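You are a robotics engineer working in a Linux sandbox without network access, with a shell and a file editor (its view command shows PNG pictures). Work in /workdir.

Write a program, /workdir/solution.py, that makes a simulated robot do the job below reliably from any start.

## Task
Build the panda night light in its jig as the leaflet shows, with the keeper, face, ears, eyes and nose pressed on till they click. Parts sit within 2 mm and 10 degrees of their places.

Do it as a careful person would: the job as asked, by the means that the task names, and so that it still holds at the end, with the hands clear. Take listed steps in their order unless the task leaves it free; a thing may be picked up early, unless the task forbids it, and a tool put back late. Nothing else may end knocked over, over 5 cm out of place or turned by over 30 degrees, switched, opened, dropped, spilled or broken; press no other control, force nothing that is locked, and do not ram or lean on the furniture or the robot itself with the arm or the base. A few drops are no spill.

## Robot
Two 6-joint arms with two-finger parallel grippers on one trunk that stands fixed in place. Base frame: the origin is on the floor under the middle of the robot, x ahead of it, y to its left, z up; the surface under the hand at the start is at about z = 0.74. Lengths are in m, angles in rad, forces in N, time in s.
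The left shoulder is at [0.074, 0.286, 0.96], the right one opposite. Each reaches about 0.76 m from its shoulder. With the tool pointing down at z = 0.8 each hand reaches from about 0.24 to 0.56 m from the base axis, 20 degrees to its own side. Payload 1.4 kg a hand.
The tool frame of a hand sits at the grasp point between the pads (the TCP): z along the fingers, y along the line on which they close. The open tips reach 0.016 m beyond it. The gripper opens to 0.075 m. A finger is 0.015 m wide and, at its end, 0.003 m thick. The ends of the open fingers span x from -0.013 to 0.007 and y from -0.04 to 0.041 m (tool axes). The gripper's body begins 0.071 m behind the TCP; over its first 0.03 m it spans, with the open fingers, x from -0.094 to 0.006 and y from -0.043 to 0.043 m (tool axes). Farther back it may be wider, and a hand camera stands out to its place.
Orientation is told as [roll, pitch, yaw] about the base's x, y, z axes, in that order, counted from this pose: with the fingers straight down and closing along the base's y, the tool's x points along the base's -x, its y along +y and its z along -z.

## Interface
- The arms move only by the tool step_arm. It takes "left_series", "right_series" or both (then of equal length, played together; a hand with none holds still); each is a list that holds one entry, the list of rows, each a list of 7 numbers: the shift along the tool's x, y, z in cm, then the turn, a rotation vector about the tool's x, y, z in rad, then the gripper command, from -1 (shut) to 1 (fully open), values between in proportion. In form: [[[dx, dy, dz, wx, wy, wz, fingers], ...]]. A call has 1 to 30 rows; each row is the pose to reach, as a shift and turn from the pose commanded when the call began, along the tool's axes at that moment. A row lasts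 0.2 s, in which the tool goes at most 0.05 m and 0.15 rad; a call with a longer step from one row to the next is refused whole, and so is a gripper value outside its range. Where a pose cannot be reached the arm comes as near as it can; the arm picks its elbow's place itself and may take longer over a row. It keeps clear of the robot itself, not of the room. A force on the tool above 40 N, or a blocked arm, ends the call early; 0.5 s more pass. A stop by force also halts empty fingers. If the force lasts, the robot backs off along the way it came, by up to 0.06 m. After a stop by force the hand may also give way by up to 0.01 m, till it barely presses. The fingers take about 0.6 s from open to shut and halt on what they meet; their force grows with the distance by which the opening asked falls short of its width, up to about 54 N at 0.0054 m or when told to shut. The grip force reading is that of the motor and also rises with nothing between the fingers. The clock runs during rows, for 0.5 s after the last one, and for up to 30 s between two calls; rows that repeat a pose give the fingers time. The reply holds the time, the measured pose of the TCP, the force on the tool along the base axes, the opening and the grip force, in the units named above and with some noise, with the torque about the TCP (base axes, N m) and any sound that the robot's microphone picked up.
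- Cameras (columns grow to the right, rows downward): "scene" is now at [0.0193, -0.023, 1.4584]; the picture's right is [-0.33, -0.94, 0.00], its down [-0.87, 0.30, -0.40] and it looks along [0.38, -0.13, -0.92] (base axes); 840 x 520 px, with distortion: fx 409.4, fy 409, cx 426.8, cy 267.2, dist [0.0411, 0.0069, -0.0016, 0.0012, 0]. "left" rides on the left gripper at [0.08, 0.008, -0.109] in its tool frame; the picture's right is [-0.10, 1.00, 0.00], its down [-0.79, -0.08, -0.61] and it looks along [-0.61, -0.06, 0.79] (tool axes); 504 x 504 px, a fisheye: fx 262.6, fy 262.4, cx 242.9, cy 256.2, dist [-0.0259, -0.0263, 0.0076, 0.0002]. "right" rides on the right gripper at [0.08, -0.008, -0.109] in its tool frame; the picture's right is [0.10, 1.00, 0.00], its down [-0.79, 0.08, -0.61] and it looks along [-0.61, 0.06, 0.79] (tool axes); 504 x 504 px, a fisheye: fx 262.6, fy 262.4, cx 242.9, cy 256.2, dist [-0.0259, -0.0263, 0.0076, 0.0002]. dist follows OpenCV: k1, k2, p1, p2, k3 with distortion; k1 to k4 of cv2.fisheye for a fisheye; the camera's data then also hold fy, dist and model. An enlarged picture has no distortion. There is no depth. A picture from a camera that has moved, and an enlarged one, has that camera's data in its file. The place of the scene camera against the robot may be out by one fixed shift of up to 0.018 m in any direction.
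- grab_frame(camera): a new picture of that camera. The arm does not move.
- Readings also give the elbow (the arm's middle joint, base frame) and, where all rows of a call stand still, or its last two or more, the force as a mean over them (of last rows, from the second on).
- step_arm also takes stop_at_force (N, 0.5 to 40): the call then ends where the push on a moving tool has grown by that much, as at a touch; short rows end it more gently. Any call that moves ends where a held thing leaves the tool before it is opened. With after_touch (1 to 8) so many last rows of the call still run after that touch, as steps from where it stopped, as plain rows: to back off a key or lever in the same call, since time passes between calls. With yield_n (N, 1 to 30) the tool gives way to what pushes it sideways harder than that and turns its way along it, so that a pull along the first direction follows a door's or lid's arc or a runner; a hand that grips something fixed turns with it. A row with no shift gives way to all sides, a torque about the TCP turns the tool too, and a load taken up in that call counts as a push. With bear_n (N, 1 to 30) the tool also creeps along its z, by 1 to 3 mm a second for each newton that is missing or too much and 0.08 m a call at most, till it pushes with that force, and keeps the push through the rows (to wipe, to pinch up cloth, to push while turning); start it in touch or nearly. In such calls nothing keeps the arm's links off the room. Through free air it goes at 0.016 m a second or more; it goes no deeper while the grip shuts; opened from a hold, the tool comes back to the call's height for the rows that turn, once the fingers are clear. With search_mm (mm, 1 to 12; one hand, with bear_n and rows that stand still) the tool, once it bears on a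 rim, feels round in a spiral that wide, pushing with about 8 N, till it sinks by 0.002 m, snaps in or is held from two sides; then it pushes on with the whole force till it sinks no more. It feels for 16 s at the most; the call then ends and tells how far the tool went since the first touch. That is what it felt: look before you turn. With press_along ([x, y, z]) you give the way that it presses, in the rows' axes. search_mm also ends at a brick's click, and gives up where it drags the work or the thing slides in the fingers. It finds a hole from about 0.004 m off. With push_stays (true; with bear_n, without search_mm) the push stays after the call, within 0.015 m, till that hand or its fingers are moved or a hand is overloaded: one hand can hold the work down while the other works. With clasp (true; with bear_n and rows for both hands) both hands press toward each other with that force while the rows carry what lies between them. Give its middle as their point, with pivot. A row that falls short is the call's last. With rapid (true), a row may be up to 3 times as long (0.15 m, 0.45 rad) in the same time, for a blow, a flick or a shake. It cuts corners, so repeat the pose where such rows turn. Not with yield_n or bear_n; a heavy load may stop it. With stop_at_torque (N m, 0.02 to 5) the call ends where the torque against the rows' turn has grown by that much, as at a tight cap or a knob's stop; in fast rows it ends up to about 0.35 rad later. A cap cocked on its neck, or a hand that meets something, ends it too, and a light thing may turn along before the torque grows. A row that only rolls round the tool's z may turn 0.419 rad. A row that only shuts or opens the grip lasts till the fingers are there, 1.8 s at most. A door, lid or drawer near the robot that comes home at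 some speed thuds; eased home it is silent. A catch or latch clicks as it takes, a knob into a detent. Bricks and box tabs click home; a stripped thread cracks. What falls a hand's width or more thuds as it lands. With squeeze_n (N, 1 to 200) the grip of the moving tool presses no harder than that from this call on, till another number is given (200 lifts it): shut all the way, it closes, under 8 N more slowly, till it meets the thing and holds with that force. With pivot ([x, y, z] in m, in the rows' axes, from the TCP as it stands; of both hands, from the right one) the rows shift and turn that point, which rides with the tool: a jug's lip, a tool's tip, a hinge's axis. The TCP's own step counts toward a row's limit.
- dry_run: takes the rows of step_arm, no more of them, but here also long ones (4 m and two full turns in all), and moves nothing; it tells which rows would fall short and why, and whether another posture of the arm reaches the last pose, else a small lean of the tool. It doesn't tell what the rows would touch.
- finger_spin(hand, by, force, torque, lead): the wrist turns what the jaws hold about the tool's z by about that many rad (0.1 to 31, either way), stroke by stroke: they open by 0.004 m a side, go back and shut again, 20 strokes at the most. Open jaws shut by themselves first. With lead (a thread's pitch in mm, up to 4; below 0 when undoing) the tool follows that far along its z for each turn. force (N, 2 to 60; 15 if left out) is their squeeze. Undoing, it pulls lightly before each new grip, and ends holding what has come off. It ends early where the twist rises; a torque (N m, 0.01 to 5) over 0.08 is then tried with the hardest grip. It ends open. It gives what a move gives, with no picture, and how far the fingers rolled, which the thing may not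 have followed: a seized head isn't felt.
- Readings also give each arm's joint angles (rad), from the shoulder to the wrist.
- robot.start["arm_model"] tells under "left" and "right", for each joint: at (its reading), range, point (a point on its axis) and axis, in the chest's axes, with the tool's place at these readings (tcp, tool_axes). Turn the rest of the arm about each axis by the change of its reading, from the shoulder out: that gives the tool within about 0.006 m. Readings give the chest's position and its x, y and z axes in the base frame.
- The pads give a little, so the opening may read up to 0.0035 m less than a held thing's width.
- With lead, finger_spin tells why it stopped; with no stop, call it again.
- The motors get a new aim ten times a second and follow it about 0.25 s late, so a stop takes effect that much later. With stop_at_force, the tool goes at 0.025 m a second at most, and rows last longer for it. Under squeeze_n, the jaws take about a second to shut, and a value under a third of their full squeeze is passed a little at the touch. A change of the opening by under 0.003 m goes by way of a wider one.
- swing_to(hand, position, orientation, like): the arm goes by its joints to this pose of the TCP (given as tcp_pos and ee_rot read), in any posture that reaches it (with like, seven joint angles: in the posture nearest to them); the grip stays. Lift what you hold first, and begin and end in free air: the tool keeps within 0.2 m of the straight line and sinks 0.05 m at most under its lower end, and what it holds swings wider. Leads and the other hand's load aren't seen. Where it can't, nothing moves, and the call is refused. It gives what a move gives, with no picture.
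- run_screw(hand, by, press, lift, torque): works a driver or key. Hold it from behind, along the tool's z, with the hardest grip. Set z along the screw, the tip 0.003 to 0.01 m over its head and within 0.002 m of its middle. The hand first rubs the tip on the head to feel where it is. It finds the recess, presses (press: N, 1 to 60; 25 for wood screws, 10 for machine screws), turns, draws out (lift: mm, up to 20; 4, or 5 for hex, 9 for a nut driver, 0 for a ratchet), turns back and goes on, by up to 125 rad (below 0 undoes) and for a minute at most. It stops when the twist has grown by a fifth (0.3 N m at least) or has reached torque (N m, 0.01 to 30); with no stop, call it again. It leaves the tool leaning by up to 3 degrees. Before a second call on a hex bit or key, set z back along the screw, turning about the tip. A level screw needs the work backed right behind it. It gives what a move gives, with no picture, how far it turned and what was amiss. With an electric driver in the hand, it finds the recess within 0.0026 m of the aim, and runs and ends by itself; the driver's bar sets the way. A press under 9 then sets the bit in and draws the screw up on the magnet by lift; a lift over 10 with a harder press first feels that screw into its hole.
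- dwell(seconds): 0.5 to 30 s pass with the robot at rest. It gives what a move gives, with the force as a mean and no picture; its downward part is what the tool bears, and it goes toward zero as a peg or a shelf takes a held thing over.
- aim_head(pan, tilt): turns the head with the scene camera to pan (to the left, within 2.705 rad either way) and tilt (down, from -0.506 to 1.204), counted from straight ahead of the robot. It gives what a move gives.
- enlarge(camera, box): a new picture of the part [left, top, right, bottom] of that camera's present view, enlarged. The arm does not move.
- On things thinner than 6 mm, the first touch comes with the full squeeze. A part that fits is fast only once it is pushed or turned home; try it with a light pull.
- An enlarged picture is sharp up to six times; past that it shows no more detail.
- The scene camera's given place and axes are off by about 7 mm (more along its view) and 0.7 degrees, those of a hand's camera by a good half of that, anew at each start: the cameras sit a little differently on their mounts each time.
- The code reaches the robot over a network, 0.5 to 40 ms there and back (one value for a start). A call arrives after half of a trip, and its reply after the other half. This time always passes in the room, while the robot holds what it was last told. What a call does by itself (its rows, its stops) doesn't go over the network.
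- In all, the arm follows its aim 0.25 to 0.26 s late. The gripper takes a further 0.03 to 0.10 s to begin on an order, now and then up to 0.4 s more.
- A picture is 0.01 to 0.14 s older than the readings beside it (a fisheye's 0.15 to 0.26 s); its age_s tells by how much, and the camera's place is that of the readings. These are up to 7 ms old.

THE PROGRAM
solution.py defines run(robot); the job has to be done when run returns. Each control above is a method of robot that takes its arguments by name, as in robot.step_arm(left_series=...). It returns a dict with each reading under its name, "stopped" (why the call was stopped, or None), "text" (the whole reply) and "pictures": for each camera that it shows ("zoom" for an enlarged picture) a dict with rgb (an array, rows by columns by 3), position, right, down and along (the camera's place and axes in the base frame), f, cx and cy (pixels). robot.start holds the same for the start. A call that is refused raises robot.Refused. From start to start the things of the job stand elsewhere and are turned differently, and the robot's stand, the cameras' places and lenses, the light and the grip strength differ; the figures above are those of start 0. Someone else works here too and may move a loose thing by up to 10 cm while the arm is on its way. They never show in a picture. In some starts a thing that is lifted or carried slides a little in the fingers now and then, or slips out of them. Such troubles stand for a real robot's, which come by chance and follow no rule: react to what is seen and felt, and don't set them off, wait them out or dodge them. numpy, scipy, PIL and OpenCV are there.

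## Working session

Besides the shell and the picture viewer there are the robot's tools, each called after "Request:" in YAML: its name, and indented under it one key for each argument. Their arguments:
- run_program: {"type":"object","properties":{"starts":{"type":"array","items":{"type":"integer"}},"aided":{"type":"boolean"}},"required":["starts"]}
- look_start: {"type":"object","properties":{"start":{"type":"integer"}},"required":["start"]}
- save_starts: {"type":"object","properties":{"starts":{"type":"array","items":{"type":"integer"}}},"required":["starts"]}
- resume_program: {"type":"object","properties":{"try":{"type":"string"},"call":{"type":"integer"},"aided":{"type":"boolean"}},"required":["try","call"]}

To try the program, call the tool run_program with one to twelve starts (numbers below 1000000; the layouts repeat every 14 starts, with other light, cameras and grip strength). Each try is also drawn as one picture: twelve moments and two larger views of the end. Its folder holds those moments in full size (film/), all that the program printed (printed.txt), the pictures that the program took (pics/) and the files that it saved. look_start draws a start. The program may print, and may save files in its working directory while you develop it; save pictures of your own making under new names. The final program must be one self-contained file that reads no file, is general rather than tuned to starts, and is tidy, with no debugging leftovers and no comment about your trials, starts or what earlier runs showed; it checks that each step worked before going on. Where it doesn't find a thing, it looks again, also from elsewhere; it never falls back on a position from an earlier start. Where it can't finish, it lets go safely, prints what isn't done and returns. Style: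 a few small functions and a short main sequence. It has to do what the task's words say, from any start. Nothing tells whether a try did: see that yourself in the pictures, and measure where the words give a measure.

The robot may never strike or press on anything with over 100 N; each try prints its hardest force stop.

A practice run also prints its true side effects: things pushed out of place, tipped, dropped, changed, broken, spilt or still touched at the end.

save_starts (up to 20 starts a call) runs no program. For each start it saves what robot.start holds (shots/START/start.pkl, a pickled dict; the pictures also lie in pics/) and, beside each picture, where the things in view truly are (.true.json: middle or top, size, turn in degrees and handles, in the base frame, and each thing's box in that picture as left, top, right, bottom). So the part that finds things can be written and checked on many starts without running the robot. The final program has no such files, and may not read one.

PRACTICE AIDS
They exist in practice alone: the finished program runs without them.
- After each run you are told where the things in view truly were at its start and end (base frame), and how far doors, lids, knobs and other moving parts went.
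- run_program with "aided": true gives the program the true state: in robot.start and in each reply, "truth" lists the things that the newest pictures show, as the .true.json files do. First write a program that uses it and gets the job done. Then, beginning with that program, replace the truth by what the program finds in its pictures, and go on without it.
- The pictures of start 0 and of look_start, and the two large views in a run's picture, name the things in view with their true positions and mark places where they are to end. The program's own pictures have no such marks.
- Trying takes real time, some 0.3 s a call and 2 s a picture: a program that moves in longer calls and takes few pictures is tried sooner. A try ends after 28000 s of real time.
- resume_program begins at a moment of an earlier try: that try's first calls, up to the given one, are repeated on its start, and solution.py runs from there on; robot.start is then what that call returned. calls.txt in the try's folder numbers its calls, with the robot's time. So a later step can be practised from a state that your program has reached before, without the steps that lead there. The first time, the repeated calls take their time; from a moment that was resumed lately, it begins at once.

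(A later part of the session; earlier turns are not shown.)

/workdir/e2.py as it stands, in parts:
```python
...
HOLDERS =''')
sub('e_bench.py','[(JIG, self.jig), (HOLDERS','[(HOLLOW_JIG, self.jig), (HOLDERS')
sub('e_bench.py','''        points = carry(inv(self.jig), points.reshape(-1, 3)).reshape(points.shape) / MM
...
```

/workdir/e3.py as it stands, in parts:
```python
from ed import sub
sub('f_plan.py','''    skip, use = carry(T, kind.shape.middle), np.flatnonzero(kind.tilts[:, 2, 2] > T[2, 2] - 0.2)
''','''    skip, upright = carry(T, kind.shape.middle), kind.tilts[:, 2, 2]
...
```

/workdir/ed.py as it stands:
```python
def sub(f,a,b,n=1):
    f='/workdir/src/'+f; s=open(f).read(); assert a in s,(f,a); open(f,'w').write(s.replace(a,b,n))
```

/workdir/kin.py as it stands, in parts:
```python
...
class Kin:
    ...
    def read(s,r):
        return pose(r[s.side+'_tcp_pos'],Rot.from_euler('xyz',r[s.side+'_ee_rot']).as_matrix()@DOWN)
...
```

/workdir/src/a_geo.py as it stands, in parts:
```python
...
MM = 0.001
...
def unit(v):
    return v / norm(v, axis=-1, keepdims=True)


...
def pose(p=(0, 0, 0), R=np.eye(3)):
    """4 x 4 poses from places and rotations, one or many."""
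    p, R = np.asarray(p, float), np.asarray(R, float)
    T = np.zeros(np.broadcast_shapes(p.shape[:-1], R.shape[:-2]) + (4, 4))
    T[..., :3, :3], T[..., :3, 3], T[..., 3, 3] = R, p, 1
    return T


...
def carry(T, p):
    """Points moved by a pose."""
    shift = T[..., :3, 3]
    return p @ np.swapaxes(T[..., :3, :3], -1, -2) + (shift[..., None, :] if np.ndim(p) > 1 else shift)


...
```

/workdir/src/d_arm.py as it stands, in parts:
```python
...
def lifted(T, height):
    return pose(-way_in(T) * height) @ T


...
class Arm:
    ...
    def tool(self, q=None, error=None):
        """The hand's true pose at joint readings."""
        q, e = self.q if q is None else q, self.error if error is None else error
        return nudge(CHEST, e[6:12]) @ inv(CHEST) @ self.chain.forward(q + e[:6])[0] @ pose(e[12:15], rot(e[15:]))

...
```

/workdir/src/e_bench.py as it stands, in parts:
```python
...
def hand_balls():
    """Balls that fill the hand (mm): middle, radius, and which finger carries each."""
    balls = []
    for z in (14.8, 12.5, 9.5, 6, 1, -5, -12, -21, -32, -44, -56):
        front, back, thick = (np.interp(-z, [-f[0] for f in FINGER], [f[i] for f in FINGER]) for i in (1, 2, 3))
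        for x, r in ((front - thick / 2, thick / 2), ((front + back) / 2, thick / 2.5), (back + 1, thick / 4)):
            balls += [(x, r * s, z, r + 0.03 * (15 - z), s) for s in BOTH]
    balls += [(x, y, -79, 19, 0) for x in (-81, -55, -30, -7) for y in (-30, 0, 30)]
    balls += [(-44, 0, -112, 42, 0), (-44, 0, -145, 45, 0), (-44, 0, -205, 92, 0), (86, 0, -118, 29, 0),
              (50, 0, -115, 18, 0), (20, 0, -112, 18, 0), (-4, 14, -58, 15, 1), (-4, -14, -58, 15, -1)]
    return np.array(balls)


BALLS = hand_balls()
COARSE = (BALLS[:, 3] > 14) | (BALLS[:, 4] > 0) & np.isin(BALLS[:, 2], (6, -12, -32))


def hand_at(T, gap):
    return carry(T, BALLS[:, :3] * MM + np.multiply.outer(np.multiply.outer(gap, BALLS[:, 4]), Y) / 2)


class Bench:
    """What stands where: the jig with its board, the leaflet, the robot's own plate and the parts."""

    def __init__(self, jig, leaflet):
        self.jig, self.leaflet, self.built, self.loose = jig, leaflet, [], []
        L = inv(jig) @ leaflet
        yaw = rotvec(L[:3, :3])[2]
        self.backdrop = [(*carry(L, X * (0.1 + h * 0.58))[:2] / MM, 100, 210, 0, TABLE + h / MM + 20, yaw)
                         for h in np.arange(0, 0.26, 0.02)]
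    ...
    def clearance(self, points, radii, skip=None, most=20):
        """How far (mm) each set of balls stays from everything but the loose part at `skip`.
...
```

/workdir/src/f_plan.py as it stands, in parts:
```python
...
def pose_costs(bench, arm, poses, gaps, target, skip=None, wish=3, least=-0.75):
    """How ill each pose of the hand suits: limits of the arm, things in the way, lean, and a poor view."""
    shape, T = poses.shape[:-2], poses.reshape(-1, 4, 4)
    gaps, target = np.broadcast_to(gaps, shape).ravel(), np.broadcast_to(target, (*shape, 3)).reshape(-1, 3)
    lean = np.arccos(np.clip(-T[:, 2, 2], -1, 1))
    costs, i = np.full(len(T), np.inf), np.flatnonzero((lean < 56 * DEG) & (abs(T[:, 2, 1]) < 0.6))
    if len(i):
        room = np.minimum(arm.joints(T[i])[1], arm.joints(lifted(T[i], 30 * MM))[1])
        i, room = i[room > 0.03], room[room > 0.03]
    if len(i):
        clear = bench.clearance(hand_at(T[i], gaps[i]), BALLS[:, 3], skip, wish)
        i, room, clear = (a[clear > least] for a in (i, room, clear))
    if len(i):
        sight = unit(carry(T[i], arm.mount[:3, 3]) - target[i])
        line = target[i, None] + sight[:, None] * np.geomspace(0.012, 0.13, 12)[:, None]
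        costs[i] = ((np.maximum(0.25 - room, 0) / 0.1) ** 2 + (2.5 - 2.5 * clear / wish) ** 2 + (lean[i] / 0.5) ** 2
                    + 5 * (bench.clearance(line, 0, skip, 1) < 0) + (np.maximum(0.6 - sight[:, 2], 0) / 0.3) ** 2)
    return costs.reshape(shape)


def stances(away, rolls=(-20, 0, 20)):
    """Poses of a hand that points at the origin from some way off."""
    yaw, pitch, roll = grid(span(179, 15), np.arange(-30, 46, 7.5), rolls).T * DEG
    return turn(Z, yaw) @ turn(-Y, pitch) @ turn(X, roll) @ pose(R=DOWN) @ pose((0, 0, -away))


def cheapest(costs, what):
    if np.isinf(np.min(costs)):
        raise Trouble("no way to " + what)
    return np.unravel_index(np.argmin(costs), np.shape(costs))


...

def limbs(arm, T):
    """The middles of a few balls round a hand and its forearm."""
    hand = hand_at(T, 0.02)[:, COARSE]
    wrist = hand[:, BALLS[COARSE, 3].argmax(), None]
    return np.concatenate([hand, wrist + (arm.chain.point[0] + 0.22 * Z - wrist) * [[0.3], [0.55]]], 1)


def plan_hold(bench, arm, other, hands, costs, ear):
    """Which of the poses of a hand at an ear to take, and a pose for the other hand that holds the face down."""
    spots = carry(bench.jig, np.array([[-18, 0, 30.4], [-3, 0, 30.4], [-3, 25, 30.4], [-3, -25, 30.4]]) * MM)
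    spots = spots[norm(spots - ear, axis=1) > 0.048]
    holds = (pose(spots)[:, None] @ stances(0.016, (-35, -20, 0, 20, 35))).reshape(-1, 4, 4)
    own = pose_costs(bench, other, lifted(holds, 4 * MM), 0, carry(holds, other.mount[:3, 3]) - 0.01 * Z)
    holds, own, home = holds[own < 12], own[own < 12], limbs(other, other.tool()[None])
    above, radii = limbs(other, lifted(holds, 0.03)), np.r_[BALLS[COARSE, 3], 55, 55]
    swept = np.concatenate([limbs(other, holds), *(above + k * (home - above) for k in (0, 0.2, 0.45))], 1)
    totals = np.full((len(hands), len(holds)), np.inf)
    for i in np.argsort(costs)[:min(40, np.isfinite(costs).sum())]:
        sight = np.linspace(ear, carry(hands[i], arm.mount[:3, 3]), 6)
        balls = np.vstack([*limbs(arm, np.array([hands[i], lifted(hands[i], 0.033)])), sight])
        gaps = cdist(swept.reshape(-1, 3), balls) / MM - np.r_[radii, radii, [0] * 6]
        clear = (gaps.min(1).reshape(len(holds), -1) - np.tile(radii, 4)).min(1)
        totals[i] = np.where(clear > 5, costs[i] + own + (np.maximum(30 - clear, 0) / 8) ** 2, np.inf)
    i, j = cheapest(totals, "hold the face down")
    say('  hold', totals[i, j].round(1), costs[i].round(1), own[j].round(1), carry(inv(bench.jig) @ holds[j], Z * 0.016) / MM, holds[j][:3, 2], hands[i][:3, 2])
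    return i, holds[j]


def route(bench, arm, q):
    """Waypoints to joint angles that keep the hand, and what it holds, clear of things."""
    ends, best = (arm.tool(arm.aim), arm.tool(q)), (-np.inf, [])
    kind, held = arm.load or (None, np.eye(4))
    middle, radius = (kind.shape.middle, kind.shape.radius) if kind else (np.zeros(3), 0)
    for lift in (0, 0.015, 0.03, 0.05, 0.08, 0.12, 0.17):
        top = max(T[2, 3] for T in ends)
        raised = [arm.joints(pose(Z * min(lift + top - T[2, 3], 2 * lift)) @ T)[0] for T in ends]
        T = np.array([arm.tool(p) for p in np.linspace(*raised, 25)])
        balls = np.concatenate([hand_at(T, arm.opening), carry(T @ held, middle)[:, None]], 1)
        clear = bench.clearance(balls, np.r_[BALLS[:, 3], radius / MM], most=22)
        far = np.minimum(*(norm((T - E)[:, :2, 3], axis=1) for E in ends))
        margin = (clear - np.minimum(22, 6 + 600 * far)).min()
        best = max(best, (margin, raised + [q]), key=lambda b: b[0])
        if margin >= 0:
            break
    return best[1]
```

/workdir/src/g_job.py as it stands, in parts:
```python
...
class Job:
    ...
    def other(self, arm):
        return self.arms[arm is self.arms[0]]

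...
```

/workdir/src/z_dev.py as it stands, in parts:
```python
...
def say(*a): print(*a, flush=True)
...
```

```bash
cd /workdir && cat src/g_job.py
```

```text
# ---------------------------------------------------------------- looking round

LOOKOUTS = [(-150, -20), (60, -30), (-150, -220), (-150, 170), (40, -220), (60, 190), (-60, -90), (-60, 70)]
HOLD, PUSHES = 12, (14, 18, 22, 25)  # N


def is_seated(kind, part, seat, ray):
    """Whether a part is in its seat; along the line of sight a picture tells less than across it."""
    off = diff(part, seat)
    return (norm(np.cross(off[:3], ray)) < (2.2 if kind.snaps else 1.4) * MM and off[2] < 3.5 * MM
            and norm(off[3:]) * kind.shape.radius < 2.4 * MM)


class Job:
    def __init__(self, robot):
        self.robot = Listener(robot)
        self.arms = [Arm(self.robot, side) for side in ("left", "right")]
        for arm in self.arms:
            arm.swing(self.home(arm))
        self.find_bench()
        self.survey()
        for arm in self.arms:
            self.calibrate(arm)

    def home(self, arm):
        return arm.chain.inverse(pose((0.2, 0.4 if arm.side == "left" else -0.4, 1.02), DOWN))[0]

    def other(self, arm):
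        return self.arms[arm is self.arms[0]]

    def travel(self, arm, q):
        """Moves an arm clear of things, once the other one is out of its way."""
        self.retire(self.other(arm))
        self.follow(arm, q)

    def follow(self, arm, q):
        arm.play(np.repeat(route(self.bench, arm, q), 2, axis=0), 0.025 if arm.load else 0.04)

    def retire(self, arm):
        if norm(arm.aim - self.home(arm)) > 0.01:
            self.follow(arm, self.home(arm))
            arm.swing(self.home(arm))

    def park(self):
        for arm in self.arms:
            self.retire(arm)

    def scene(self, point, radius):
        picture = enlarge(self.robot, "scene", self.lens, carry(inv(self.eye), point), radius)
        return View(picture, self.eye)

    def find_bench(self):
        """Finds the jig and the leaflet; from here on, the jig sets the frame in which all is placed."""
        for pan in (0, 0.3, -0.3):
            self.robot.aim_head(pan=pan, tilt=0.98)
            self.lens = self.robot.grab_frame(camera="scene")["pictures"]["scene"]
            self.eye = camera_pose(self.lens)
            whole, shifts = View(self.lens, self.eye), grid(span(0.22, 0.004), span(0.28, 0.004), [0])
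            T = max((whole.sweep(JIG, pose((0.44, 0, 0.772)) @ turn(Z, a * DEG), shifts, 4 * MM)
                     for a in span(24, 12)), key=lambda s: s[0])[1]
            view = self.scene(T[:3, 3], 0.08)
            T = view.sweep(JIG, T, view.around(T, 10 * MM, 24 * MM, MM), 2 * MM)[1]
            share, T = view.fit(JIG, T, spread(10, 15, 1, 6), reaches=(3, 3, 2, 2, 1.4, 1, 0.7, 0.5, 0.5))
            if share > 0.5:
                break
        else:
            raise Trouble("the jig is not to be seen")
        jig = pose(T[:3, 3]) @ turn(Z, rotvec(T[:3, :3])[2])
        self.eye = whole.camera = jig @ inv(T) @ self.eye
        shifts = grid(span(0.08, 0.004), span(0.1, 0.005), [0])
        leaflet = max((whole.sweep(LEAFLET, jig @ spot(150, 0, TABLE) @ turn(Z, a * DEG), shifts, 6 * MM)
                       for a in span(12, 2)), key=lambda s: s[0])[1]
        self.bench = Bench(jig, leaflet)
        say('jig', share, mm(diff(T, np.eye(4))))

    def calibrate(self, arm):
        """Finds the fingertips in the hand's camera, then learns the arm's errors from views of the jig."""
        jig, seen, been, good = self.bench.jig, [], [], 0
        for _ in range(11):
            if good:
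                q = outlooks(self.bench, arm)
                q = q[cdist(q, been, "seuclidean", V=[0.25, 0.25, 0.25, 1, 1, 3]).min(1).argmax()]
            else:
                q = arm.joints(vantage(self.bench, [arm], carry(jig, Z * 0.01), 0.085, seen)[1])[0]
            self.travel(arm, q)
            if not good:
                self.find_fingers(arm)
            view, wide = arm.look(jig[:3, 3], 0.095), 1.2 if good > 2 else 2.5
            seen, been = seen + [view.camera[:3, 3]], been + [q]
            shifts = view.around(jig, 14 * MM * wide, 10 * MM * wide, 1.5 * MM)
            T = max((view.sweep(JIG, jig @ turn(Z, a * DEG), shifts, 2.5 * MM) for a in span(2 * wide, 4)),
                    key=lambda s: s[0])[1]
            share, T = view.fit(JIG, T, spread(20, 20, 5, 5), reaches=(4, 3, 3, 2, 2, 1.4, 1, 0.7, 0.5, 0.35, 0.25))
            say('cal', arm.side, round(share, 2), mm(diff(T, jig)))
            if share > 0.52:
                arm.learn(T, jig)
                good += 1
            if good == 7:
                break
        if good < 4:
            raise Trouble(f"the {arm.side} hand's camera does not find the jig")
        q = arm.chain.inverse(pose((0.22, 0, 0.85), DOWN))[0]
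        self.bench.place_plate(diff(arm.tool(q), arm.chain.forward(q)[0])[:3])
        say(arm.error * 1e3, self.bench.plate)

    def find_fingers(self, arm):
        view = View(arm.look(carry(arm.tool(), Z * 0.008), 0.058).picture, arm.mount)
        tips, T = fingers(arm.gap, FINGER[:5]), np.eye(4)
        T = view.sweep(tips, T, view.around(T, 11 * MM, 12 * MM, 0.6 * MM), 0.8 * MM)[1]
        share, T = view.fit(tips, T, spread(5, 5, 0.01, 0.01), reaches=(1, 0.7, 0.5, 0.35, 0.25))
        say('fingers', share, T[:3, 3] / MM); show('fingers', view, [(tips, T)])
        if share > 0.5:
            arm.mount = pose(-T[:3, 3]) @ arm.mount

    def survey(self):
        """Clears the view and lists the loose parts that the head's camera sees."""
        self.park()
        self.bench.loose = []
        return self.sightings(self.scene(carry(self.bench.jig, np.array([-10, -20, MAT]) * MM), 0.21))

    def scan(self, place):
        """Lists more loose parts, which a hand's camera sees round a place."""
        point = carry(self.bench.jig, np.array([*place, MAT]) * MM)
        arm, T = vantage(self.bench, self.arms, point, 0.11, slant=25)
        arm.opening = 0.075
        self.travel(arm, arm.joints(T)[0])
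        view = arm.look(point, 0.17)
        show('scan', view, [(JIG, self.bench.jig)])
        return self.sightings(view)

    def sightings(self, view):
        """Notes the parts in a view that are not known yet; returns them as (paint, place, area)."""
        bench, found = self.bench, []
        for paint, point, area in sorted(bench.blobs(view), key=lambda b: b[2]):
            local = carry(inv(bench.jig), point) / MM
            if any(beside(p, local) < 3 for p in bench.loose):
                continue
            if paint == "pink" and area < 60:
                if not bench.has(FACES):
                    match, T = bench.identify(view, FACES, point, 0.032)[0]
                    if match > 0.45:
                        found.append(("white", carry(T, FACE.middle), FACES.area))
                        bench.loose.append(bench.prism(FACES, T))
            elif area > 25:
                top = (bench.ground(point)[0] - bench.jig[2, 3]) / MM + {"gold": 9, "green": 12}.get(paint, 17)
                found.append((paint, point, area))
                bench.loose.append((*local[:2], *[np.sqrt(area / np.pi)] * 3, top, 0))
        say('seen', *[f"{p}{(carry(inv(bench.jig), q)[:2] / MM).round().astype(int).tolist()}{a}" for p, q, a in found])
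        return found

    def watch(self, point, radius, seen=(), slant=48):
        """A close view of a place from one of the hands."""
        arm, T = vantage(self.bench, self.arms, point, 0.028 + radius * 0.6, seen, slant)
        arm.opening = 0.075
        self.travel(arm, arm.joints(T)[0])
        return arm.look(point, radius)

    def inspect(self, kind, point):
        """The pose of a part of this kind near a point, or None if there is none."""
        seen, best = [], (0.5, None)
        for _ in range(3):
            view = self.watch(point, kind.shape.radius + 0.022, seen)
            seen.append(view.camera[:3, 3])
            alike = [EARS, EYES] if kind.paint == "black" else [kind]
            match, T, winner = max(((*self.bench.identify(view, k, point, 0.014)[0], k) for k in alike), key=lambda f: f[0])
            say('inspect', winner.name, round(match, 2), (inv(self.bench.jig) @ T)[:3, 3] / MM, 'tilt', round(np.arccos(T[2, 2] * .99999) / DEG)); show('inspect', view, [(winner.shape, T, self.bench.covers())])
            if match > best[0]:
                best = match, T if winner is kind else None
            if match > 0.7 or len(seen) > 1 and best[0] <= 0.5:
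                break
        return best[1]

    def find(self, kind):
        """Looks for a part with the head's camera, then with the hands' cameras from all round."""
        for place in [None, *LOOKOUTS]:
            found = [s for s in (self.scan(place) if place else self.survey()) if s[0] == kind.paint]
            for _, point, _ in sorted(found, key=lambda s: abs(np.log(s[2] / kind.area))):
                T = self.inspect(kind, point)
                if T is not None:
                    return T
        raise Trouble(f"the {kind.name} is not to be found")

    # ------------------------------------------------------------ handling

    def opening(self, hand, width, skip, plays=(16, 12, 9, 7, 5, 3.5)):
        """The gap that leaves the fingers most room between a part and what stands round it."""
        gaps = np.minimum(width + np.array(plays) * MM, 0.075)
        clear = self.bench.clearance(hand_at(np.array([hand] * len(gaps)), gaps), BALLS[:, 3], skip)
        return gaps[np.argmax(np.minimum(clear, (gaps - width) / 2 / MM))]

    def arrive(self, arm, hand, above):
        """Brings a hand to rest above a pose, ready to come down on it."""
        arm.prepare(hand)
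        self.travel(arm, arm.joints(lifted(hand, above + STROKE))[0])
        arm.hover(lifted(hand, above), 1.2 * MM)

    def confirm(self, kind, move):
        """Looks again at a part from just above it; returns its pose as the hand's camera has it now."""
        covers, T = self.bench.covers(), move.part
        view = move.arm.look(carry(T, kind.shape.middle), kind.shape.radius + 0.016)
        near = view.sweep(kind.shape, T, view.around(T, 7 * MM, 3 * MM, 0.7 * MM), MM, covers, kind.paint)[1]
        now = view.fit(kind.shape, near, spread(2.5, 1.6, 1.5, 4), T, covers, FINE)[1]
        match = view.match(kind, now, covers)
        say('  pick', round(match, 2), mm(diff(now, T)), move.arm.opening); show('pick', view, [(kind.shape, now, covers)])
        if match < 0.42 or norm(diff(now, T)[3:]) > 12 * DEG:
            raise Trouble(f"the {kind.name} is not where it was")
        return now

    def pick(self, kind, move):
        arm, hand = move.arm, move.hand
        arm.opening = self.opening(hand, move.width, carry(move.part, kind.shape.middle))
        above = carry(move.part, kind.shape.corners)[:, 2].max() - carry(hand, Z * 0.016)[2] + 7 * MM
        self.arrive(arm, hand, above)
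        now = self.confirm(kind, move)
        hand = now @ inv(move.part) @ hand
        for within in (1.6, 2, 2.8):
            left = arm.descend(hand, free=False)
            say('  left', left[:3] / MM)
            if max(norm(left[:2]), abs(left[2])) < within * MM:
                break
            arm.rise(above)
            arm.descend(lifted(hand, above))
        else:
            raise Trouble(f"the fingers do not get round the {kind.name}")
        held = inv(hand) @ now
        held[[0, 2], 3] = (inv(arm.tool()) @ now)[[0, 2], 3]
        arm.relax()
        arm.grip(0, squeeze_n=45)
        arm.load = kind, held
        arm.rise(0.025)
        say('  gap', arm.gap, move.width, arm.reply[arm.side + '_gripper_force'])
        self.check_grip(move)

    def check_grip(self, move):
        if not -4 * MM < move.arm.gap - move.width < 2 * MM:
            raise Trouble("the part is not firmly between the fingers")

    def grasped(self, arm, view):
        """Notes how the held part lies in the fingers, as a view shows it."""
        kind, held = arm.load
        close = View(view.picture, arm.mount, [(fingers(arm.gap + MM, FINGER), np.eye(4))])
        give = np.array([0.8 * MM, 0.5 * MM, 0.8 * MM, 0.7 * DEG, 3 * DEG, 0.7 * DEG])
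        near = close.sweep(kind.shape, held, close.around(held, 4 * MM, 0, 0.3 * MM), 0.6 * MM, paint=kind.paint)[1]
        share, T = max((close.fit(kind.shape, T, give, held, reaches=FINE) for T in (held, near)), key=lambda f: f[0])
        say('  held', round(share, 2), mm(diff(T, held)))
        arm.load = kind, T
        return arm.tool() @ T

    def seat_in(self, view, seat, covers):
        """Where a view shows the seat of a part."""
        jig, closed = self.bench.jig, self.bench.has(FACES)
        covers = [*covers, *((kind.shape, T) for kind, T in self.bench.built[5 if closed else 0:])]
        coarse, fine = (HEAD, HEAD) if closed else (JIG, SHELL)
        T = view.sweep(coarse, jig, view.around(jig, 7 * MM, 3 * MM, 0.7 * MM), 1.2 * MM, covers)[1]
        share, T = view.fit(coarse, T, spread(3, 3, 1, 1.5), covers=covers)
        share2, T = view.fit(fine, T, spread(1, 0.5, 0.3, 1), covers=covers, reaches=FINE)
        SEEN[:] = [(fine, T, covers)], [share, share2]
        if share < 0.3:
            show('lost', view, SEEN[0]); say('  lost', share, share2)
            raise Trouble("the work is not to be seen in the jig")
        return T @ inv(jig) @ seat

    def sight(self, kind, move):
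        """Looks at the held part over the work: its pose, its seat, and the way to the camera."""
        arm = move.arm
        self.check_grip(move)
        view = arm.look((move.end[:3, 3] + carry(self.bench.jig, Z * 0.02)) / 2, 0.06 if kind is FACES else 0.05)
        part = self.grasped(arm, view)
        other = self.other(arm)
        seat = self.seat_in(view, move.end, [(kind.shape, part), (fingers(other.gap, FINGER), other.tool())])
        say('  sight', np.array(SEEN[1]), 'seat', mm(diff(seat, move.end))[:3], 'part', mm(diff(part, seat))); show('sight', view, [(kind.shape, part)] + SEEN[0])
        return part, seat, unit(view.camera[:3, 3] - part[:3, 3])

    def insert(self, kind, move):
        """Sets the held part into its seat; after a miss, what the touch showed corrects the aim."""
        arm, shift, tip = move.arm, np.zeros(3), Z * kind.shape.corners[:, 2].min()
        for k in range(16):
            if k % 4 == 0:
                entry = pose(Z * kind.entry) @ self.sight(kind, move)[1] @ inv(arm.load[1])
            hand = pose(shift) @ entry
            arm.descend(hand, free=False, beyond=min(kind.entry + 4 * MM, 13 * MM))
            depth = (hand - arm.tool())[2, 3]
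            if kind is not BLADES:
                arm.press(min(10 + k, 18) if kind.snaps else 7)
            elif depth > 2.6 * MM:
                arm.slide(pose(-Z * (kind.entry + 3 * MM)) @ hand)
                arm.press(8)
            arm.relax()
            say('  PECK', k, 'depth %.1f %.1f' % (depth / MM, (hand - arm.tool())[2, 3] / MM), 'shift', shift / MM)
            if self.robot.clicks:
                return
            part, seat, ray = self.sight(kind, move)
            if is_seated(kind, part, seat, ray):
                return arm.press(*PUSHES * kind.snaps)
            miss = carry(part, tip) - carry(seat, tip + Z * kind.entry)
            if miss[2] > -4 * MM:
                bias = ray * np.clip(miss[2] * ray[2] / (ray[2] ** 2 + 0.07), -3 * MM, 3 * MM)
                shift = (shift - (miss - bias) * (0.8 if k == 0 else 0.55)) * [1, 1, 0] + Z * bias[2]
            if norm(shift[:2]) > 7 * MM:
                break
            arm.rise(0.008 - miss[2])
            if k % 4 == 3:
                arm.hover(pose(shift + Z * 0.007) @ entry, MM)
        raise Trouble(f"the {kind.name} does not go in")

    @contextmanager
    def steadied(self, kind, arm, hands, gap, seat, above):
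        """Brings a hand over a seat in the best of some poses, whose number it gives. An ear's tab has nothing
        under it, so for an ear the other hand holds the face down meanwhile."""
        other, ear = self.other(arm), seat[:3, 3] + Z * 0.008
        costs = pose_costs(self.bench, arm, pose(Z * 2 * MM) @ hands, gap, ear)
        if kind is not EARS:
            i = cheapest(costs, f"reach the {kind.name}'s seat")[0]
            self.arrive(arm, pose(Z * above) @ hands[i], 0.007)
            yield i
            return
        i, hold = plan_hold(self.bench, arm, other, hands, costs, ear)
        self.arrive(arm, pose(Z * above) @ hands[i], 0.007)
        try:
            other.opening = 0
            other.prepare(hold)
            self.follow(other, other.joints(lifted(hold, 0.026))[0])
            left = other.descend(hold, free=False, beyond=6 * MM)
            say('  holding', mm(diff(other.tool(), hold)))
            other.press(HOLD)
            yield i
        finally:
            other.rise(0.025)
            self.retire(other)

    def seat(self, kind, move):
        """Brings the held part to its seat and lets go of it there."""
        arm, ends = move.arm, move.end @ kind.spins
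        with self.steadied(kind, arm, ends @ inv(arm.load[1]), move.width + 4 * MM, move.end, kind.entry) as i:
            self.insert(kind, move._replace(end=ends[i]))
            self.release(arm)

    def thumb(self, kind, arm, seat):
        """Presses a part home with the shut fingertips."""
        hands = seat @ pose(Z * (kind.shape.corners[:, 2].max() + 2 * MM)) @ stances(0.016)
        arm.opening = 0
        with self.steadied(kind, arm, hands, 0, seat, 0) as i:
            arm.descend(hands[i], free=False, beyond=6 * MM)
            arm.press(10, *PUSHES)
            arm.rise(0.025)

    def sits(self, kind, seat):
        """Whether a hand's camera shows a part in its seat."""
        view = self.watch(carry(seat, Z * 0.008), 0.05, slant=33)
        there = self.seat_in(view, seat, [(kind.shape, seat)])
        covers = [(HOLLOW_JIG, there @ inv(seat) @ self.bench.jig)]
        near = view.sweep(kind.shape, there, view.around(there, 4 * MM, 0, 0.5 * MM), 0.8 * MM, covers, kind.paint)[1]
        T = view.fit(kind.shape, near, spread(2, 2, 3, 3), there, covers, FINE)[1]
        say('  sits', round(view.match(kind, T, covers), 2), mm(diff(T, there))); show('sits', view, [(kind.shape, T, covers)] + SEEN[0])
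        return view.match(kind, T, covers) > 0.45 and is_seated(kind, T, there, unit(view.camera[:3, 3] - T[:3, 3]))

    def is_home(self, kind, move):
        """Whether a part has clicked or, if it is one that does not, lies in its seat."""
        for _ in range(3):
            if self.robot.clicks:
                return True
            if not self.sits(kind, move.end):
                return False
            if not kind.snaps:
                return True
            self.thumb(kind, move.arm, move.end)
        return bool(self.robot.clicks)

    def drag(self, kind, move):
        """Draws a part over the bench with the shut fingers on its top."""
        arm = move.arm
        arm.opening = 0
        self.arrive(arm, move.hand, 0.012)
        hand = pose((self.confirm(kind, move) - move.part)[:3, 3]) @ move.hand
        arm.descend(hand, free=False, beyond=0.005)
        goal = (arm.tool() + move.end - move.part)[:3, 3]
        for gain in (1.1, 1.6, 2):
            left = (goal - arm.tool()[:3, 3]) * [1, 1, 0]
            if norm(left) > 4 * MM:
                arm.slide(pose(left * gain) @ arm.tool(), 0.003, force=4)
                say('  dragged', mm(diff(arm.tool(), hand))[:3], mm(diff(move.end, move.part))[:3], arm.reply[arm.side + '_contact_force'])
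        arm.relax()
        arm.rise(0.025)

    def release(self, arm):
        arm.relax()
        kind, held = arm.load
        arm.grip(self.opening(arm.tool(), arm.gap + MM, carry(arm.tool() @ held, kind.shape.middle), (6, 4.5, 3)))
        arm.load = None
        arm.rise(0.025)

    def set_down(self, arm, end):
        hand = end @ inv(arm.load[1])
        self.arrive(arm, hand, 0.007)
        arm.descend(lifted(hand, -0.001), free=False)
        self.release(arm)

    def recover(self, arm):
        """After a trouble: lays down what the hand still holds, and lifts the hand clear."""
        if arm.load and (self.robot.clicks or arm.gap < MM):
            return self.release(arm)
        arm.rise(0.025)
        if arm.load:
            self.set_down(arm, plan_drop(self.bench, arm))

    def perform(self, kind, move):
        """Makes one move; returns where the part lies then, if that is on the bench."""
        if move.way == "drag":
            self.drag(kind, move)
        else:
            self.pick(kind, move)
            if move.way == "seat":
                return self.seat(kind, move)
            self.set_down(move.arm, move.end)
        return self.inspect(kind, carry(move.end, kind.shape.middle))

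    def install(self, kind, place):
        """Brings a part to its seat, by way of the mat where it has to be turned upright."""
        seat, T, failed, self.robot.clicks = self.bench.jig @ place, None, [], 0
        for _ in range(10):
            T = self.find(kind) if T is None else T
            move = plan_move(self.bench, self.arms, kind, T, seat, failed)
            say('PLAN', kind.name, round(move.cost, 1), move.arm.side, move.way, 'lean', np.arccos(-.99999 * np.array([move.hand[2, 2], (move.end @ inv(move.part) @ move.hand)[2, 2]])) / DEG, 'grip', (inv(move.hand) @ move.part)[:3, 3] / MM, move.width, 'endtilt', round(np.arccos(move.end[2, 2] * .99999) / DEG), 't', move.arm.reply['time'])
            try:
                T = self.perform(kind, move)
            except Trouble as trouble:
                say('TROUBLE', trouble)
                T, failed = None, failed + [move.hand]
                self.recover(move.arm)
            if move.way == "seat" and self.is_home(kind, move):
                say('DONE', kind.name, self.robot.clicks, move.arm.reply['time'])
                return self.bench.built.append((kind, seat))
            if len(failed) > 2: break
        raise Trouble(f"the {kind.name} is not in")
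```

```bash
cd /workdir && cat src/y_main.py src/z_dev.py src/x_run.py build.sh lg.sh ed.py dv.py t8.py w1.py
```

```text
def run(robot):
    job = Job(robot)
    for kind, place in STEPS:
        job.install(kind, place)
import pickle, time, traceback
np.set_printoptions(precision=2, suppress=True, linewidth=200)
LOG, SEEN = [], []
def slim(r): return {a: b for a, b in r.items() if a not in ("pictures", "truth", "arm_model")}
def mm(d): return np.r_[d[:3] / MM, d[3:] / DEG]
def draw(v, items, z=2, gain=1):
    im = cv2.resize(np.clip(v.image[..., ::-1] * float(gain), 0, 255).astype(np.uint8), None, fx=z, fy=z, interpolation=cv2.INTER_CUBIC)
    for k, it in enumerate(items):
        for p in v.edges(*it)[1]: cv2.circle(im, tuple(int(x) for x in ((p + .5) * z - .5) * 16), 16, [(0, 0, 255), (0, 255, 0), (255, 0, 255), (255, 255, 0)][k % 4], -1, cv2.LINE_AA, 4)
    return im

def say(*a): print(*a, flush=True)
def TRACE(arm):
    r = arm.reply
    for line in r['text'].split('\n'):
        if not line.startswith(('time', 'left_', 'right_', 'chest', 'head', 'truth')) and line.strip() and 'joints allow' not in line and 'so far' not in line and r['time'] > 0: say('   text', r['time'], line[:150])
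SHOT = [0]
def show(tag, v, items):
    SHOT[0] += 1; name = f'v{SHOT[0]:03d}_{tag}'
    im = draw(v, items, 1.5, 1.2); cv2.putText(im, name, (4, 22), 0, .8, (0, 255, 255), 2); cv2.imwrite(name + '.jpg', im)
    pickle.dump((v.picture, v.camera, [it[1] for it in items]), open(name + '.pkl', 'wb'))
import sys, os
def run(robot):
    out = sys.stdout; sys.stdout = open('log.txt', 'w')
    try:
        job = Job(robot)
        for k, (kind, place) in enumerate(STEPS[:NSTEP]):
            job.install(kind, place)
    except Exception:
        traceback.print_exc(file=sys.stdout); print(traceback.format_exc()[-300:], file=out)
NSTEP = 10
#!/bin/bash
# build.sh [extra files]: solution.py from the library and the given dev files
cd /workdir; cat src/[a-w]_*.py "$@" > solution.py; python3 -c "import ast;ast.parse(open('solution.py').read())"
#!/bin/bash
# lg.sh RUN [pattern-to-drop]: short logs
for d in /workdir/runs/$1*; do echo "== $d"; grep -v '^  File\|^    [a-zA-Z~^]\|^     \|^cal \|^fingers\|^\[\|^jig\|^Traceback\|^<run' $d/log.txt | grep -v "${2:-@@@}" | sed 's/  */ /g; s/\[ /[/g; s/ \]/]/g; s/00000*[0-9]*//g; s/99999*[0-9]*//g' | cut -c1-150; done
def sub(f,a,b,n=1):
    f='/workdir/src/'+f; s=open(f).read(); assert a in s,(f,a); open(f,'w').write(s.replace(a,b,n))
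import os; os.environ["OMP_NUM_THREADS"]=os.environ["OPENBLAS_NUM_THREADS"]="1"
import glob, json, sys
for f in sorted(glob.glob('/workdir/src/[a-w]_*.py'))+['/workdir/src/z_dev.py']: exec(compile(open(f).read(), f, 'exec'))
from mont import mont
from plot import plot
def load(f):
    d=json.load(open(f[:-4]+'.json')); d['rgb']=cv2.imread(f)[...,::-1].copy(); return d
def ortho(v,T,xr,yr,res,grid=0.02,gain=1):
    xs=np.arange(xr[1],xr[0],-res); ys=np.arange(yr[1],yr[0],-res)
    P=np.stack([*np.meshgrid(xs,ys,indexing='ij'),np.zeros((len(xs),len(ys)))],-1)
    im=np.clip(sample(v.image,v.pixels(carry(T,P.reshape(-1,3))).reshape(len(xs),len(ys),2))[...,::-1]*gain,0,255).astype(np.uint8).copy()
    if grid:
        o=im.copy()
        for x in np.arange(np.ceil(xr[0]/grid),xr[1]/grid)*grid:
            r=int(round((xr[1]-x)/res)); cv2.line(o,(0,r),(9999,r),(255,255,0),1); cv2.putText(im,f'{x*1e3:.0f}',(2,r-2),0,.4,(0,255,255),1)
        for y in np.arange(np.ceil(yr[0]/grid),yr[1]/grid)*grid:
            r=int(round((yr[1]-y)/res)); cv2.line(o,(r,0),(r,9999),(255,255,0),1); cv2.putText(im,f'{y*1e3:.0f}',(r+2,12),0,.4,(0,255,255),1)
        im=cv2.addWeighted(im,.75,o,.25,0)
    return im
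from dv import *
import json,sys
HID={0:[('ear',.179,-.32,.7485,180),('nose',.179,-.052,.747,0)],2:[('nose',.515,-.262,.747,0)],10:[('nose',.51,-.191,.747,0)],12:[('nose',.631,-.067,.747,0)],11:[('eye',.593,.005,.747,0)]}
KIND={'blade':BLADES,'keeper':KEEPERS,'circuit':CIRCUITS,'panda face':FACES,'ear':EARS,'eye':EYES,'nose':NOSES}
def world(s,az=0):
    class R: start=pickle.load(open(f'shots/{s}/start.pkl','rb'))
    arms=[Arm(R,side) for side in('left','right')]
    seen={}
    for n in (s,s+14):
      for c in ['scene','left','right']:
        try:
            for t in json.load(open(f'shots/{n}/pics/000_{c}.true.json'))['things']: seen[(t['name'],tuple(t['centre']))]=t
        except FileNotFoundError: pass
    if s+14 in(14,16,18,20,21,24,25,26,27):
        for t in pickle.load(open(f'runs/014_start{s+14}/log.pkl','rb'))['truth']: seen[(t['name'],tuple(t['centre']))]=t
    ts=list(seen.values()); b=[(.3,-.055),(.4,-.005),(.4,-.105),(.35,-.005),(.45,-.005),(.4,-.055),(.4,-.005),(.4,-.105),(.35,-.055),(.3,-.005),(.4,-.005),(.5,.045),(.5,-.055),(.5,-.005)][s]
    J=pose([b[0]+.035,b[1],.772]); lf=[t for t in ts if 'night light leaflet' in t['name']]
    L=pose([lf[0]['centre'][0]-.077,lf[0]['centre'][1],.74])@turn(Z,(lf[0]['yaw']+90)*DEG) if lf else J@spot(160,0,-32)
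    B=Bench(J,L); parts=[]
    ts=[t for t in ts if any(w in t['name'] for w in('panda','keeper','mains blade','green circuit'))]+[dict(name=n,centre=[x,y,z],yaw=0,tilt=tl) for n,x,y,z,tl in HID.get(s,[])]
    for t in ts:
        k=[v for n,v in KIND.items() if t['name'].endswith(n) or n in t['name'] and n in('circuit',)]
        if not k: continue
        k=k[0]; R_=turn(Z,(t['yaw']+90)*DEG)
        if t['tilt']>5: R_=turn(Z,az)@turn(Y,t['tilt']*DEG)@(turn(Z,(t['yaw']+90)*DEG-az) if k is FACES else np.eye(4))
        T=pose(np.array(t['centre'])-carry(R_,k.shape.middle))@R_
        if not any(norm(T[:2,3]-p[1][:2,3])<.004 for p in parts): parts.append((k,T))
    return B,arms,parts
def play(s,az=0,only=None):
    B,arms,parts=world(s,az); out=[]
    for kind,place in STEPS:
        c=[p for p in parts if p[0] is kind]
        if not c: out.append(kind.name[:3]+'?'); B.built.append((kind,B.jig@place)); continue
        parts=[p for p in parts if p is not c[0]]; T=c[0][1]; txt=f'{kind.name[:3]}'+(f'({np.arccos(T[2,2]*.9999)/DEG:.0f})' if T[2,2]<.99 else '')
        for n in range(5 if only is None or kind in only else 0):
            B.loose=[B.prism(*p) for p in parts+[(kind,T)]]
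            try: m=plan_move(B,arms,kind,T,B.jig@place)
            except Trouble: txt+=' NO'; break
            txt+=f' {m.arm.side[0]}{m.cost:.0f}/{np.arccos(-m.hand[2,2]*.9999)/DEG:.0f}'+{'seat':'','mat':'>%.0f'%(np.arccos(m.end[2,2]*.9999)/DEG),'drag':'~'}[m.way]
            if m.way=='seat':
                if kind is EARS:
                    o=arms[m.arm is arms[0]]; o.q=o.chain.inverse(pose((0.2, 0.4 if o.side == "left" else -0.4, 1.02), DOWN))[0]
                    H=m.end@kind.spins@inv(m.part)@m.hand; e=m.end[:3,3]+Z*.008; t0=time.process_time()
                    try: plan_hold(B,m.arm,o,H,pose_costs(B,m.arm,pose(Z*2*MM)@H,m.width+4*MM,e),e)
                    except Trouble: txt+=' NOHOLD'
                    m.arm.load=kind,inv(m.hand)@m.part; m.arm.q=m.arm.joints(m.end@inv(m.arm.load[1]))[0]; m.arm.gap=m.width
                    try: plan_drop(B,m.arm)
                    except Trouble: txt+=' NODROP'
                    m.arm.load=None
                break
            T=m.end
            if m.way=='mat':
                k=np.abs(kind.tilts[:,2]-T[2]).sum(1); k2=np.abs((kind.tilts@turn(Z,np.pi))[:,2]-T[2]).sum(1); k[:]=np.minimum(np.abs(kind.tilts[:,2,:3]-T[2,:3]).sum(1),np.abs((kind.tilts@turn(Z,np.pi))[:,2,:3]-T[2,:3]).sum(1)); j=k.argmin()
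                if kind.falls[j]!=j:
                    ax=unit(np.cross(T[:3,2],Z)); d=np.arccos(T[2,2])-np.arccos(kind.tilts[kind.falls[j]][2,2]); T=B.dropped(kind.shape,nudge(T,np.r_[0,0,0,ax*d]))
        out+=[txt]*(len(txt)>10 or ' NO' in txt or '(' in txt); B.built.append((kind,B.jig@place))
    print(s,' | '.join(out),'%.0fs'%time.process_time(),flush=True)
if __name__=='__main__':
    for s in map(int,sys.argv[1:]): play(s,only=[globals()[k] for k in os.environ['ONLY'].split()] if 'ONLY' in os.environ else None)
from dv import *
from c2 import frames
ims=[]
for s,cam in ((0,'scene'),(3,'scene'),(5,'scene'),(7,'scene'),(11,'scene'),(12,'scene')):
    st=pickle.load(open(f'shots/{s}/start.pkl','rb'))
    class R: start=st
    p=st['pictures'][cam]; v=View(p,camera_pose(p)); im=cv2.resize(np.clip(p['rgb'][...,::-1]*1.6,0,255).astype(np.uint8),None,fx=2,fy=2,interpolation=cv2.INTER_CUBIC); best=None
    for side in ('left','right'):
        a=Arm(R,side); pts,axes,T=frames(a.chain,a.q)
        if s==0: print(side,a.q,'\n',carry(inv(T),pts)/MM,'\n',axes@T[:3,:3])
        w=pts[5]+axes[5]*((pts[4]-pts[5])@axes[5])
        for c,r in ((w,45),(w+axes[4]*.05*np.sign(axes[4]@(w-pts[0])),45),(pts[3],45),(pts[3]*.7+pts[2]*.3,40),(carry(T,np.array([-44,0,-112])*MM),42)):
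            u=v.pixels(c); cv2.circle(im,tuple(int(x) for x in u*2),int(2*r*MM*v.scale(pose(c))),(0,255,255),1)
        u=v.pixels(w)*2; d=norm(u-[840,520])
        if best is None or d<best[0]: best=d,u
    x,y=np.clip(best[1].astype(int),300,[1380,740]); ims.append(im[y-300:y+300,x-300:x+300])
mont(ims,'m.png',3)
```

```bash
cd /workdir && rm -rf src_bak5 && cp -r src src_bak5 && cat > /tmp/e.py <<'EOF'
from ed import sub
sub('e_bench.py','''(-44, 0, -145, 45, 0), (-44, 0, -205, 92, 0), (86, 0, -118, 29, 0),
              (50, 0, -115, 18, 0), (20, 0, -112, 18, 0), (-4, 14, -58, 15, 1), (-4, -14, -58, 15, -1)]''','''(86, 0, -118, 29, 0), (50, 0, -115, 18, 0), (20, 0, -112, 18, 0),
              (-4, 14, -58, 15, 1), (-4, -14, -58, 15, -1)]''')
sub('e_bench.py','''COARSE = (BALLS[:, 3] > 14) | (BALLS[:, 4] > 0) & np.isin(BALLS[:, 2], (6, -12, -32))
''','''RADII = np.r_[BALLS[:, 3], 48, 48, 48, 48]
COARSE = np.r_[(BALLS[:, 3] > 14) | np.isin(BALLS[:, 2], (6, -12, -32)), [True] * 4]
''')
sub('e_bench.py','''class Bench:''','''def limb_at(arm, T, gap):
    """The hand's balls, and four more for the wrist and the forearm."""
    wrist = carry(T, np.array([-44, 0, -166]) * MM)
    side = unit(np.cross(Z, wrist - arm.chain.point[0]))
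    out = unit(np.cross(T[..., :3, 2], side))
    top = wrist + np.cross(out, side) * 0.074
    more = [wrist, (wrist + top) / 2 + out * 0.046, top, top + np.cross(Z, side) * 0.08 + Z * 0.045]
    return np.concatenate([hand_at(T, gap), np.stack(more, -2)], -2)


class Bench:''')
sub('f_plan.py','bench.clearance(hand_at(T[i], gaps[i]), BALLS[:, 3], skip, wish)','bench.clearance(limb_at(arm, T[i], gaps[i]), RADII, skip, wish)')
s=open('src/f_plan.py').read()
a=s.index('def limbs('); b=s.index('def route(')
s=s[:a]+'''def plan_hold(bench, arm, other, hands, costs, ear):
    """Which of the poses of a hand at an ear to take, and a pose for the other hand that holds the face down."""
    spots = carry(bench.jig, np.array([[-18, 0, 30.4], [-3, 0, 30.4], [-3, 25, 30.4], [-3, -25, 30.4]]) * MM)
    spots = spots[norm(spots - ear, axis=1) > 0.048]
    holds = (pose(spots)[:, None] @ stances(0.016, (-35, -20, 0, 20, 35))).reshape(-1, 4, 4)
    own = pose_costs(bench, other, lifted(holds, 4 * MM), 0, carry(holds, other.mount[:3, 3]) - 0.01 * Z)
    holds, own = holds[own < 12], own[own < 12]
    down, above, home = (limb_at(other, T, 0)[..., COARSE, :] for T in (holds, lifted(holds, 0.03), other.tool()))
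    swept, radii = np.concatenate([down, *(above + k * (home - above) for k in (0, 0.2, 0.45))], 1), RADII[COARSE]
    totals = np.full((len(hands), len(holds)), np.inf)
    for i in np.argsort(costs)[:min(40, np.isfinite(costs).sum())]:
        sight = np.linspace(ear, carry(hands[i], arm.mount[:3, 3]), 6)
        balls = np.vstack([*limb_at(arm, np.array([hands[i], lifted(hands[i], 0.033)]), 0.025)[:, COARSE], sight])
        gaps = cdist(swept.reshape(-1, 3), balls) / MM - np.r_[radii, radii, [0] * 6]
        clear = (gaps.min(1).reshape(len(holds), -1) - np.tile(radii, 4)).min(1)
        totals[i] = np.where(clear > 5, costs[i] + own + (np.maximum(30 - clear, 0) / 8) ** 2, np.inf)
    i, j = cheapest(totals, "hold the face down")
    say('  hold', totals[i, j].round(1), costs[i].round(1), own[j].round(1), carry(inv(bench.jig) @ holds[j], Z * 0.016) / MM, holds[j][:3, 2], hands[i][:3, 2])
    return i, holds[j]


'''+s[b:]
open('src/f_plan.py','w').write(s)
sub('f_plan.py','''np.concatenate([hand_at(T, arm.opening), carry''','''np.concatenate([limb_at(arm, T, arm.opening), carry''')
sub('f_plan.py','np.r_[BALLS[:, 3], radius / MM]','np.r_[RADII, radius / MM]')
EOF
python3 /tmp/e.py 2>&1 || PYTHONPATH=. python3 /tmp/e.py; (ONLY=EARS python3 t8.py 1 2 5 7 9 10 > a.txt 2>&1 & ONLY=EARS python3 t8.py 11 12 13 3 4 8 > b.txt 2>&1; wait); cat a.txt b.txt
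```

```text
  hold 12.8 5.4 6.7 [-18.    0.   30.4] [ 0.7  -0.12 -0.71] [ 0.13  0.22 -0.97]
  hold 2.5 0.0 1.7 [-18.   -0.   30.4] [ 0.57  0.11 -0.81] [ 0.  0. -1.]
1 kee(90) | nos(179) 4s
  hold 7.2 0.2 4.4 [-18.    0.   30.4] [ 0.63 -0.18 -0.76] [ 0.07  0.11 -0.99]
  hold 1.7 0.0 1.7 [-3.  25.  30.4] [-0.11 -0.57 -0.81] [ 0.  0. -1.]
2 kee(28) | eye(90) 6s
  hold 10.8 3.4 6.7 [-18.    0.   30.4] [ 0.7  -0.12 -0.71] [ 0.13  0.22 -0.97]
  hold 1.6 0.6 0.9 [-3.  25.  30.4] [ 0.17 -0.38 -0.91] [-0.19  0.33 -0.92]
5 bla? 9s
  hold 7.2 0.2 4.4 [-18.    0.   30.4] [ 0.63 -0.18 -0.76] [ 0.07  0.11 -0.99]
  hold 1.7 0.0 1.7 [-3.  25.  30.4] [-0.11 -0.57 -0.81] [ 0.  0. -1.]
7 eye(45) 12s
  hold 7.2 0.2 4.4 [-18.    0.   30.4] [ 0.63 -0.18 -0.76] [ 0.07  0.11 -0.99]
  hold 1.7 0.0 1.7 [-3.  25.  30.4] [-0.11 -0.57 -0.81] [ 0.  0. -1.]
9  16s
  hold 12.8 5.4 6.7 [-18.    0.   30.4] [ 0.7  -0.12 -0.71] [ 0.13  0.22 -0.97]
  hold 5.4 0.6 4.4 [-3.  25.  30.4] [ 0.34 -0.56 -0.76] [-0.18  0.18 -0.97]
10 ear(34) r2/19 19s
  hold 21.7 9.8 3.8 [ -3.  -25.   30.4] [ 0.21  0.57 -0.79] [ 0.43  0.25 -0.87]
11 bla? | bla? | ear l12/30 NOHOLD 2s
  hold 20.9 9.0 3.8 [-3.  25.  30.4] [ 0.21 -0.57 -0.79] [ 0.43 -0.25 -0.87]
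12 ear r11/30 NOHOLD 3s
13 ear(179) NO | ear NO | eye(45) 21s
  hold 1.7 0.0 1.7 [ -3.  -25.   30.4] [-0.11  0.57 -0.81] [ 0.  0. -1.]
  hold 1.7 0.0 1.7 [-3.  25.  30.4] [-0.11 -0.57 -0.81] [ 0.  0. -1.]
3 kee(90) | fac(20) | eye(179) 25s
  hold 4.7 3.8 0.9 [-18.   -0.   30.4] [ 0.41  0.07 -0.91] [-0.1  -0.37 -0.92]
  hold 4.2 3.3 0.9 [-18.    0.   30.4] [ 0.41 -0.07 -0.91] [-0.1   0.37 -0.92]
4 bla? | bla? | eye(45) 27s
  hold 11.8 0.8 6.7 [-18.    0.   30.4] [ 0.7  -0.12 -0.71] [ 0.  0. -1.]
  hold 1.7 0.0 1.7 [-3.  25.  30.4] [-0.11 -0.57 -0.81] [ 0.  0. -1.]
8  30s
```

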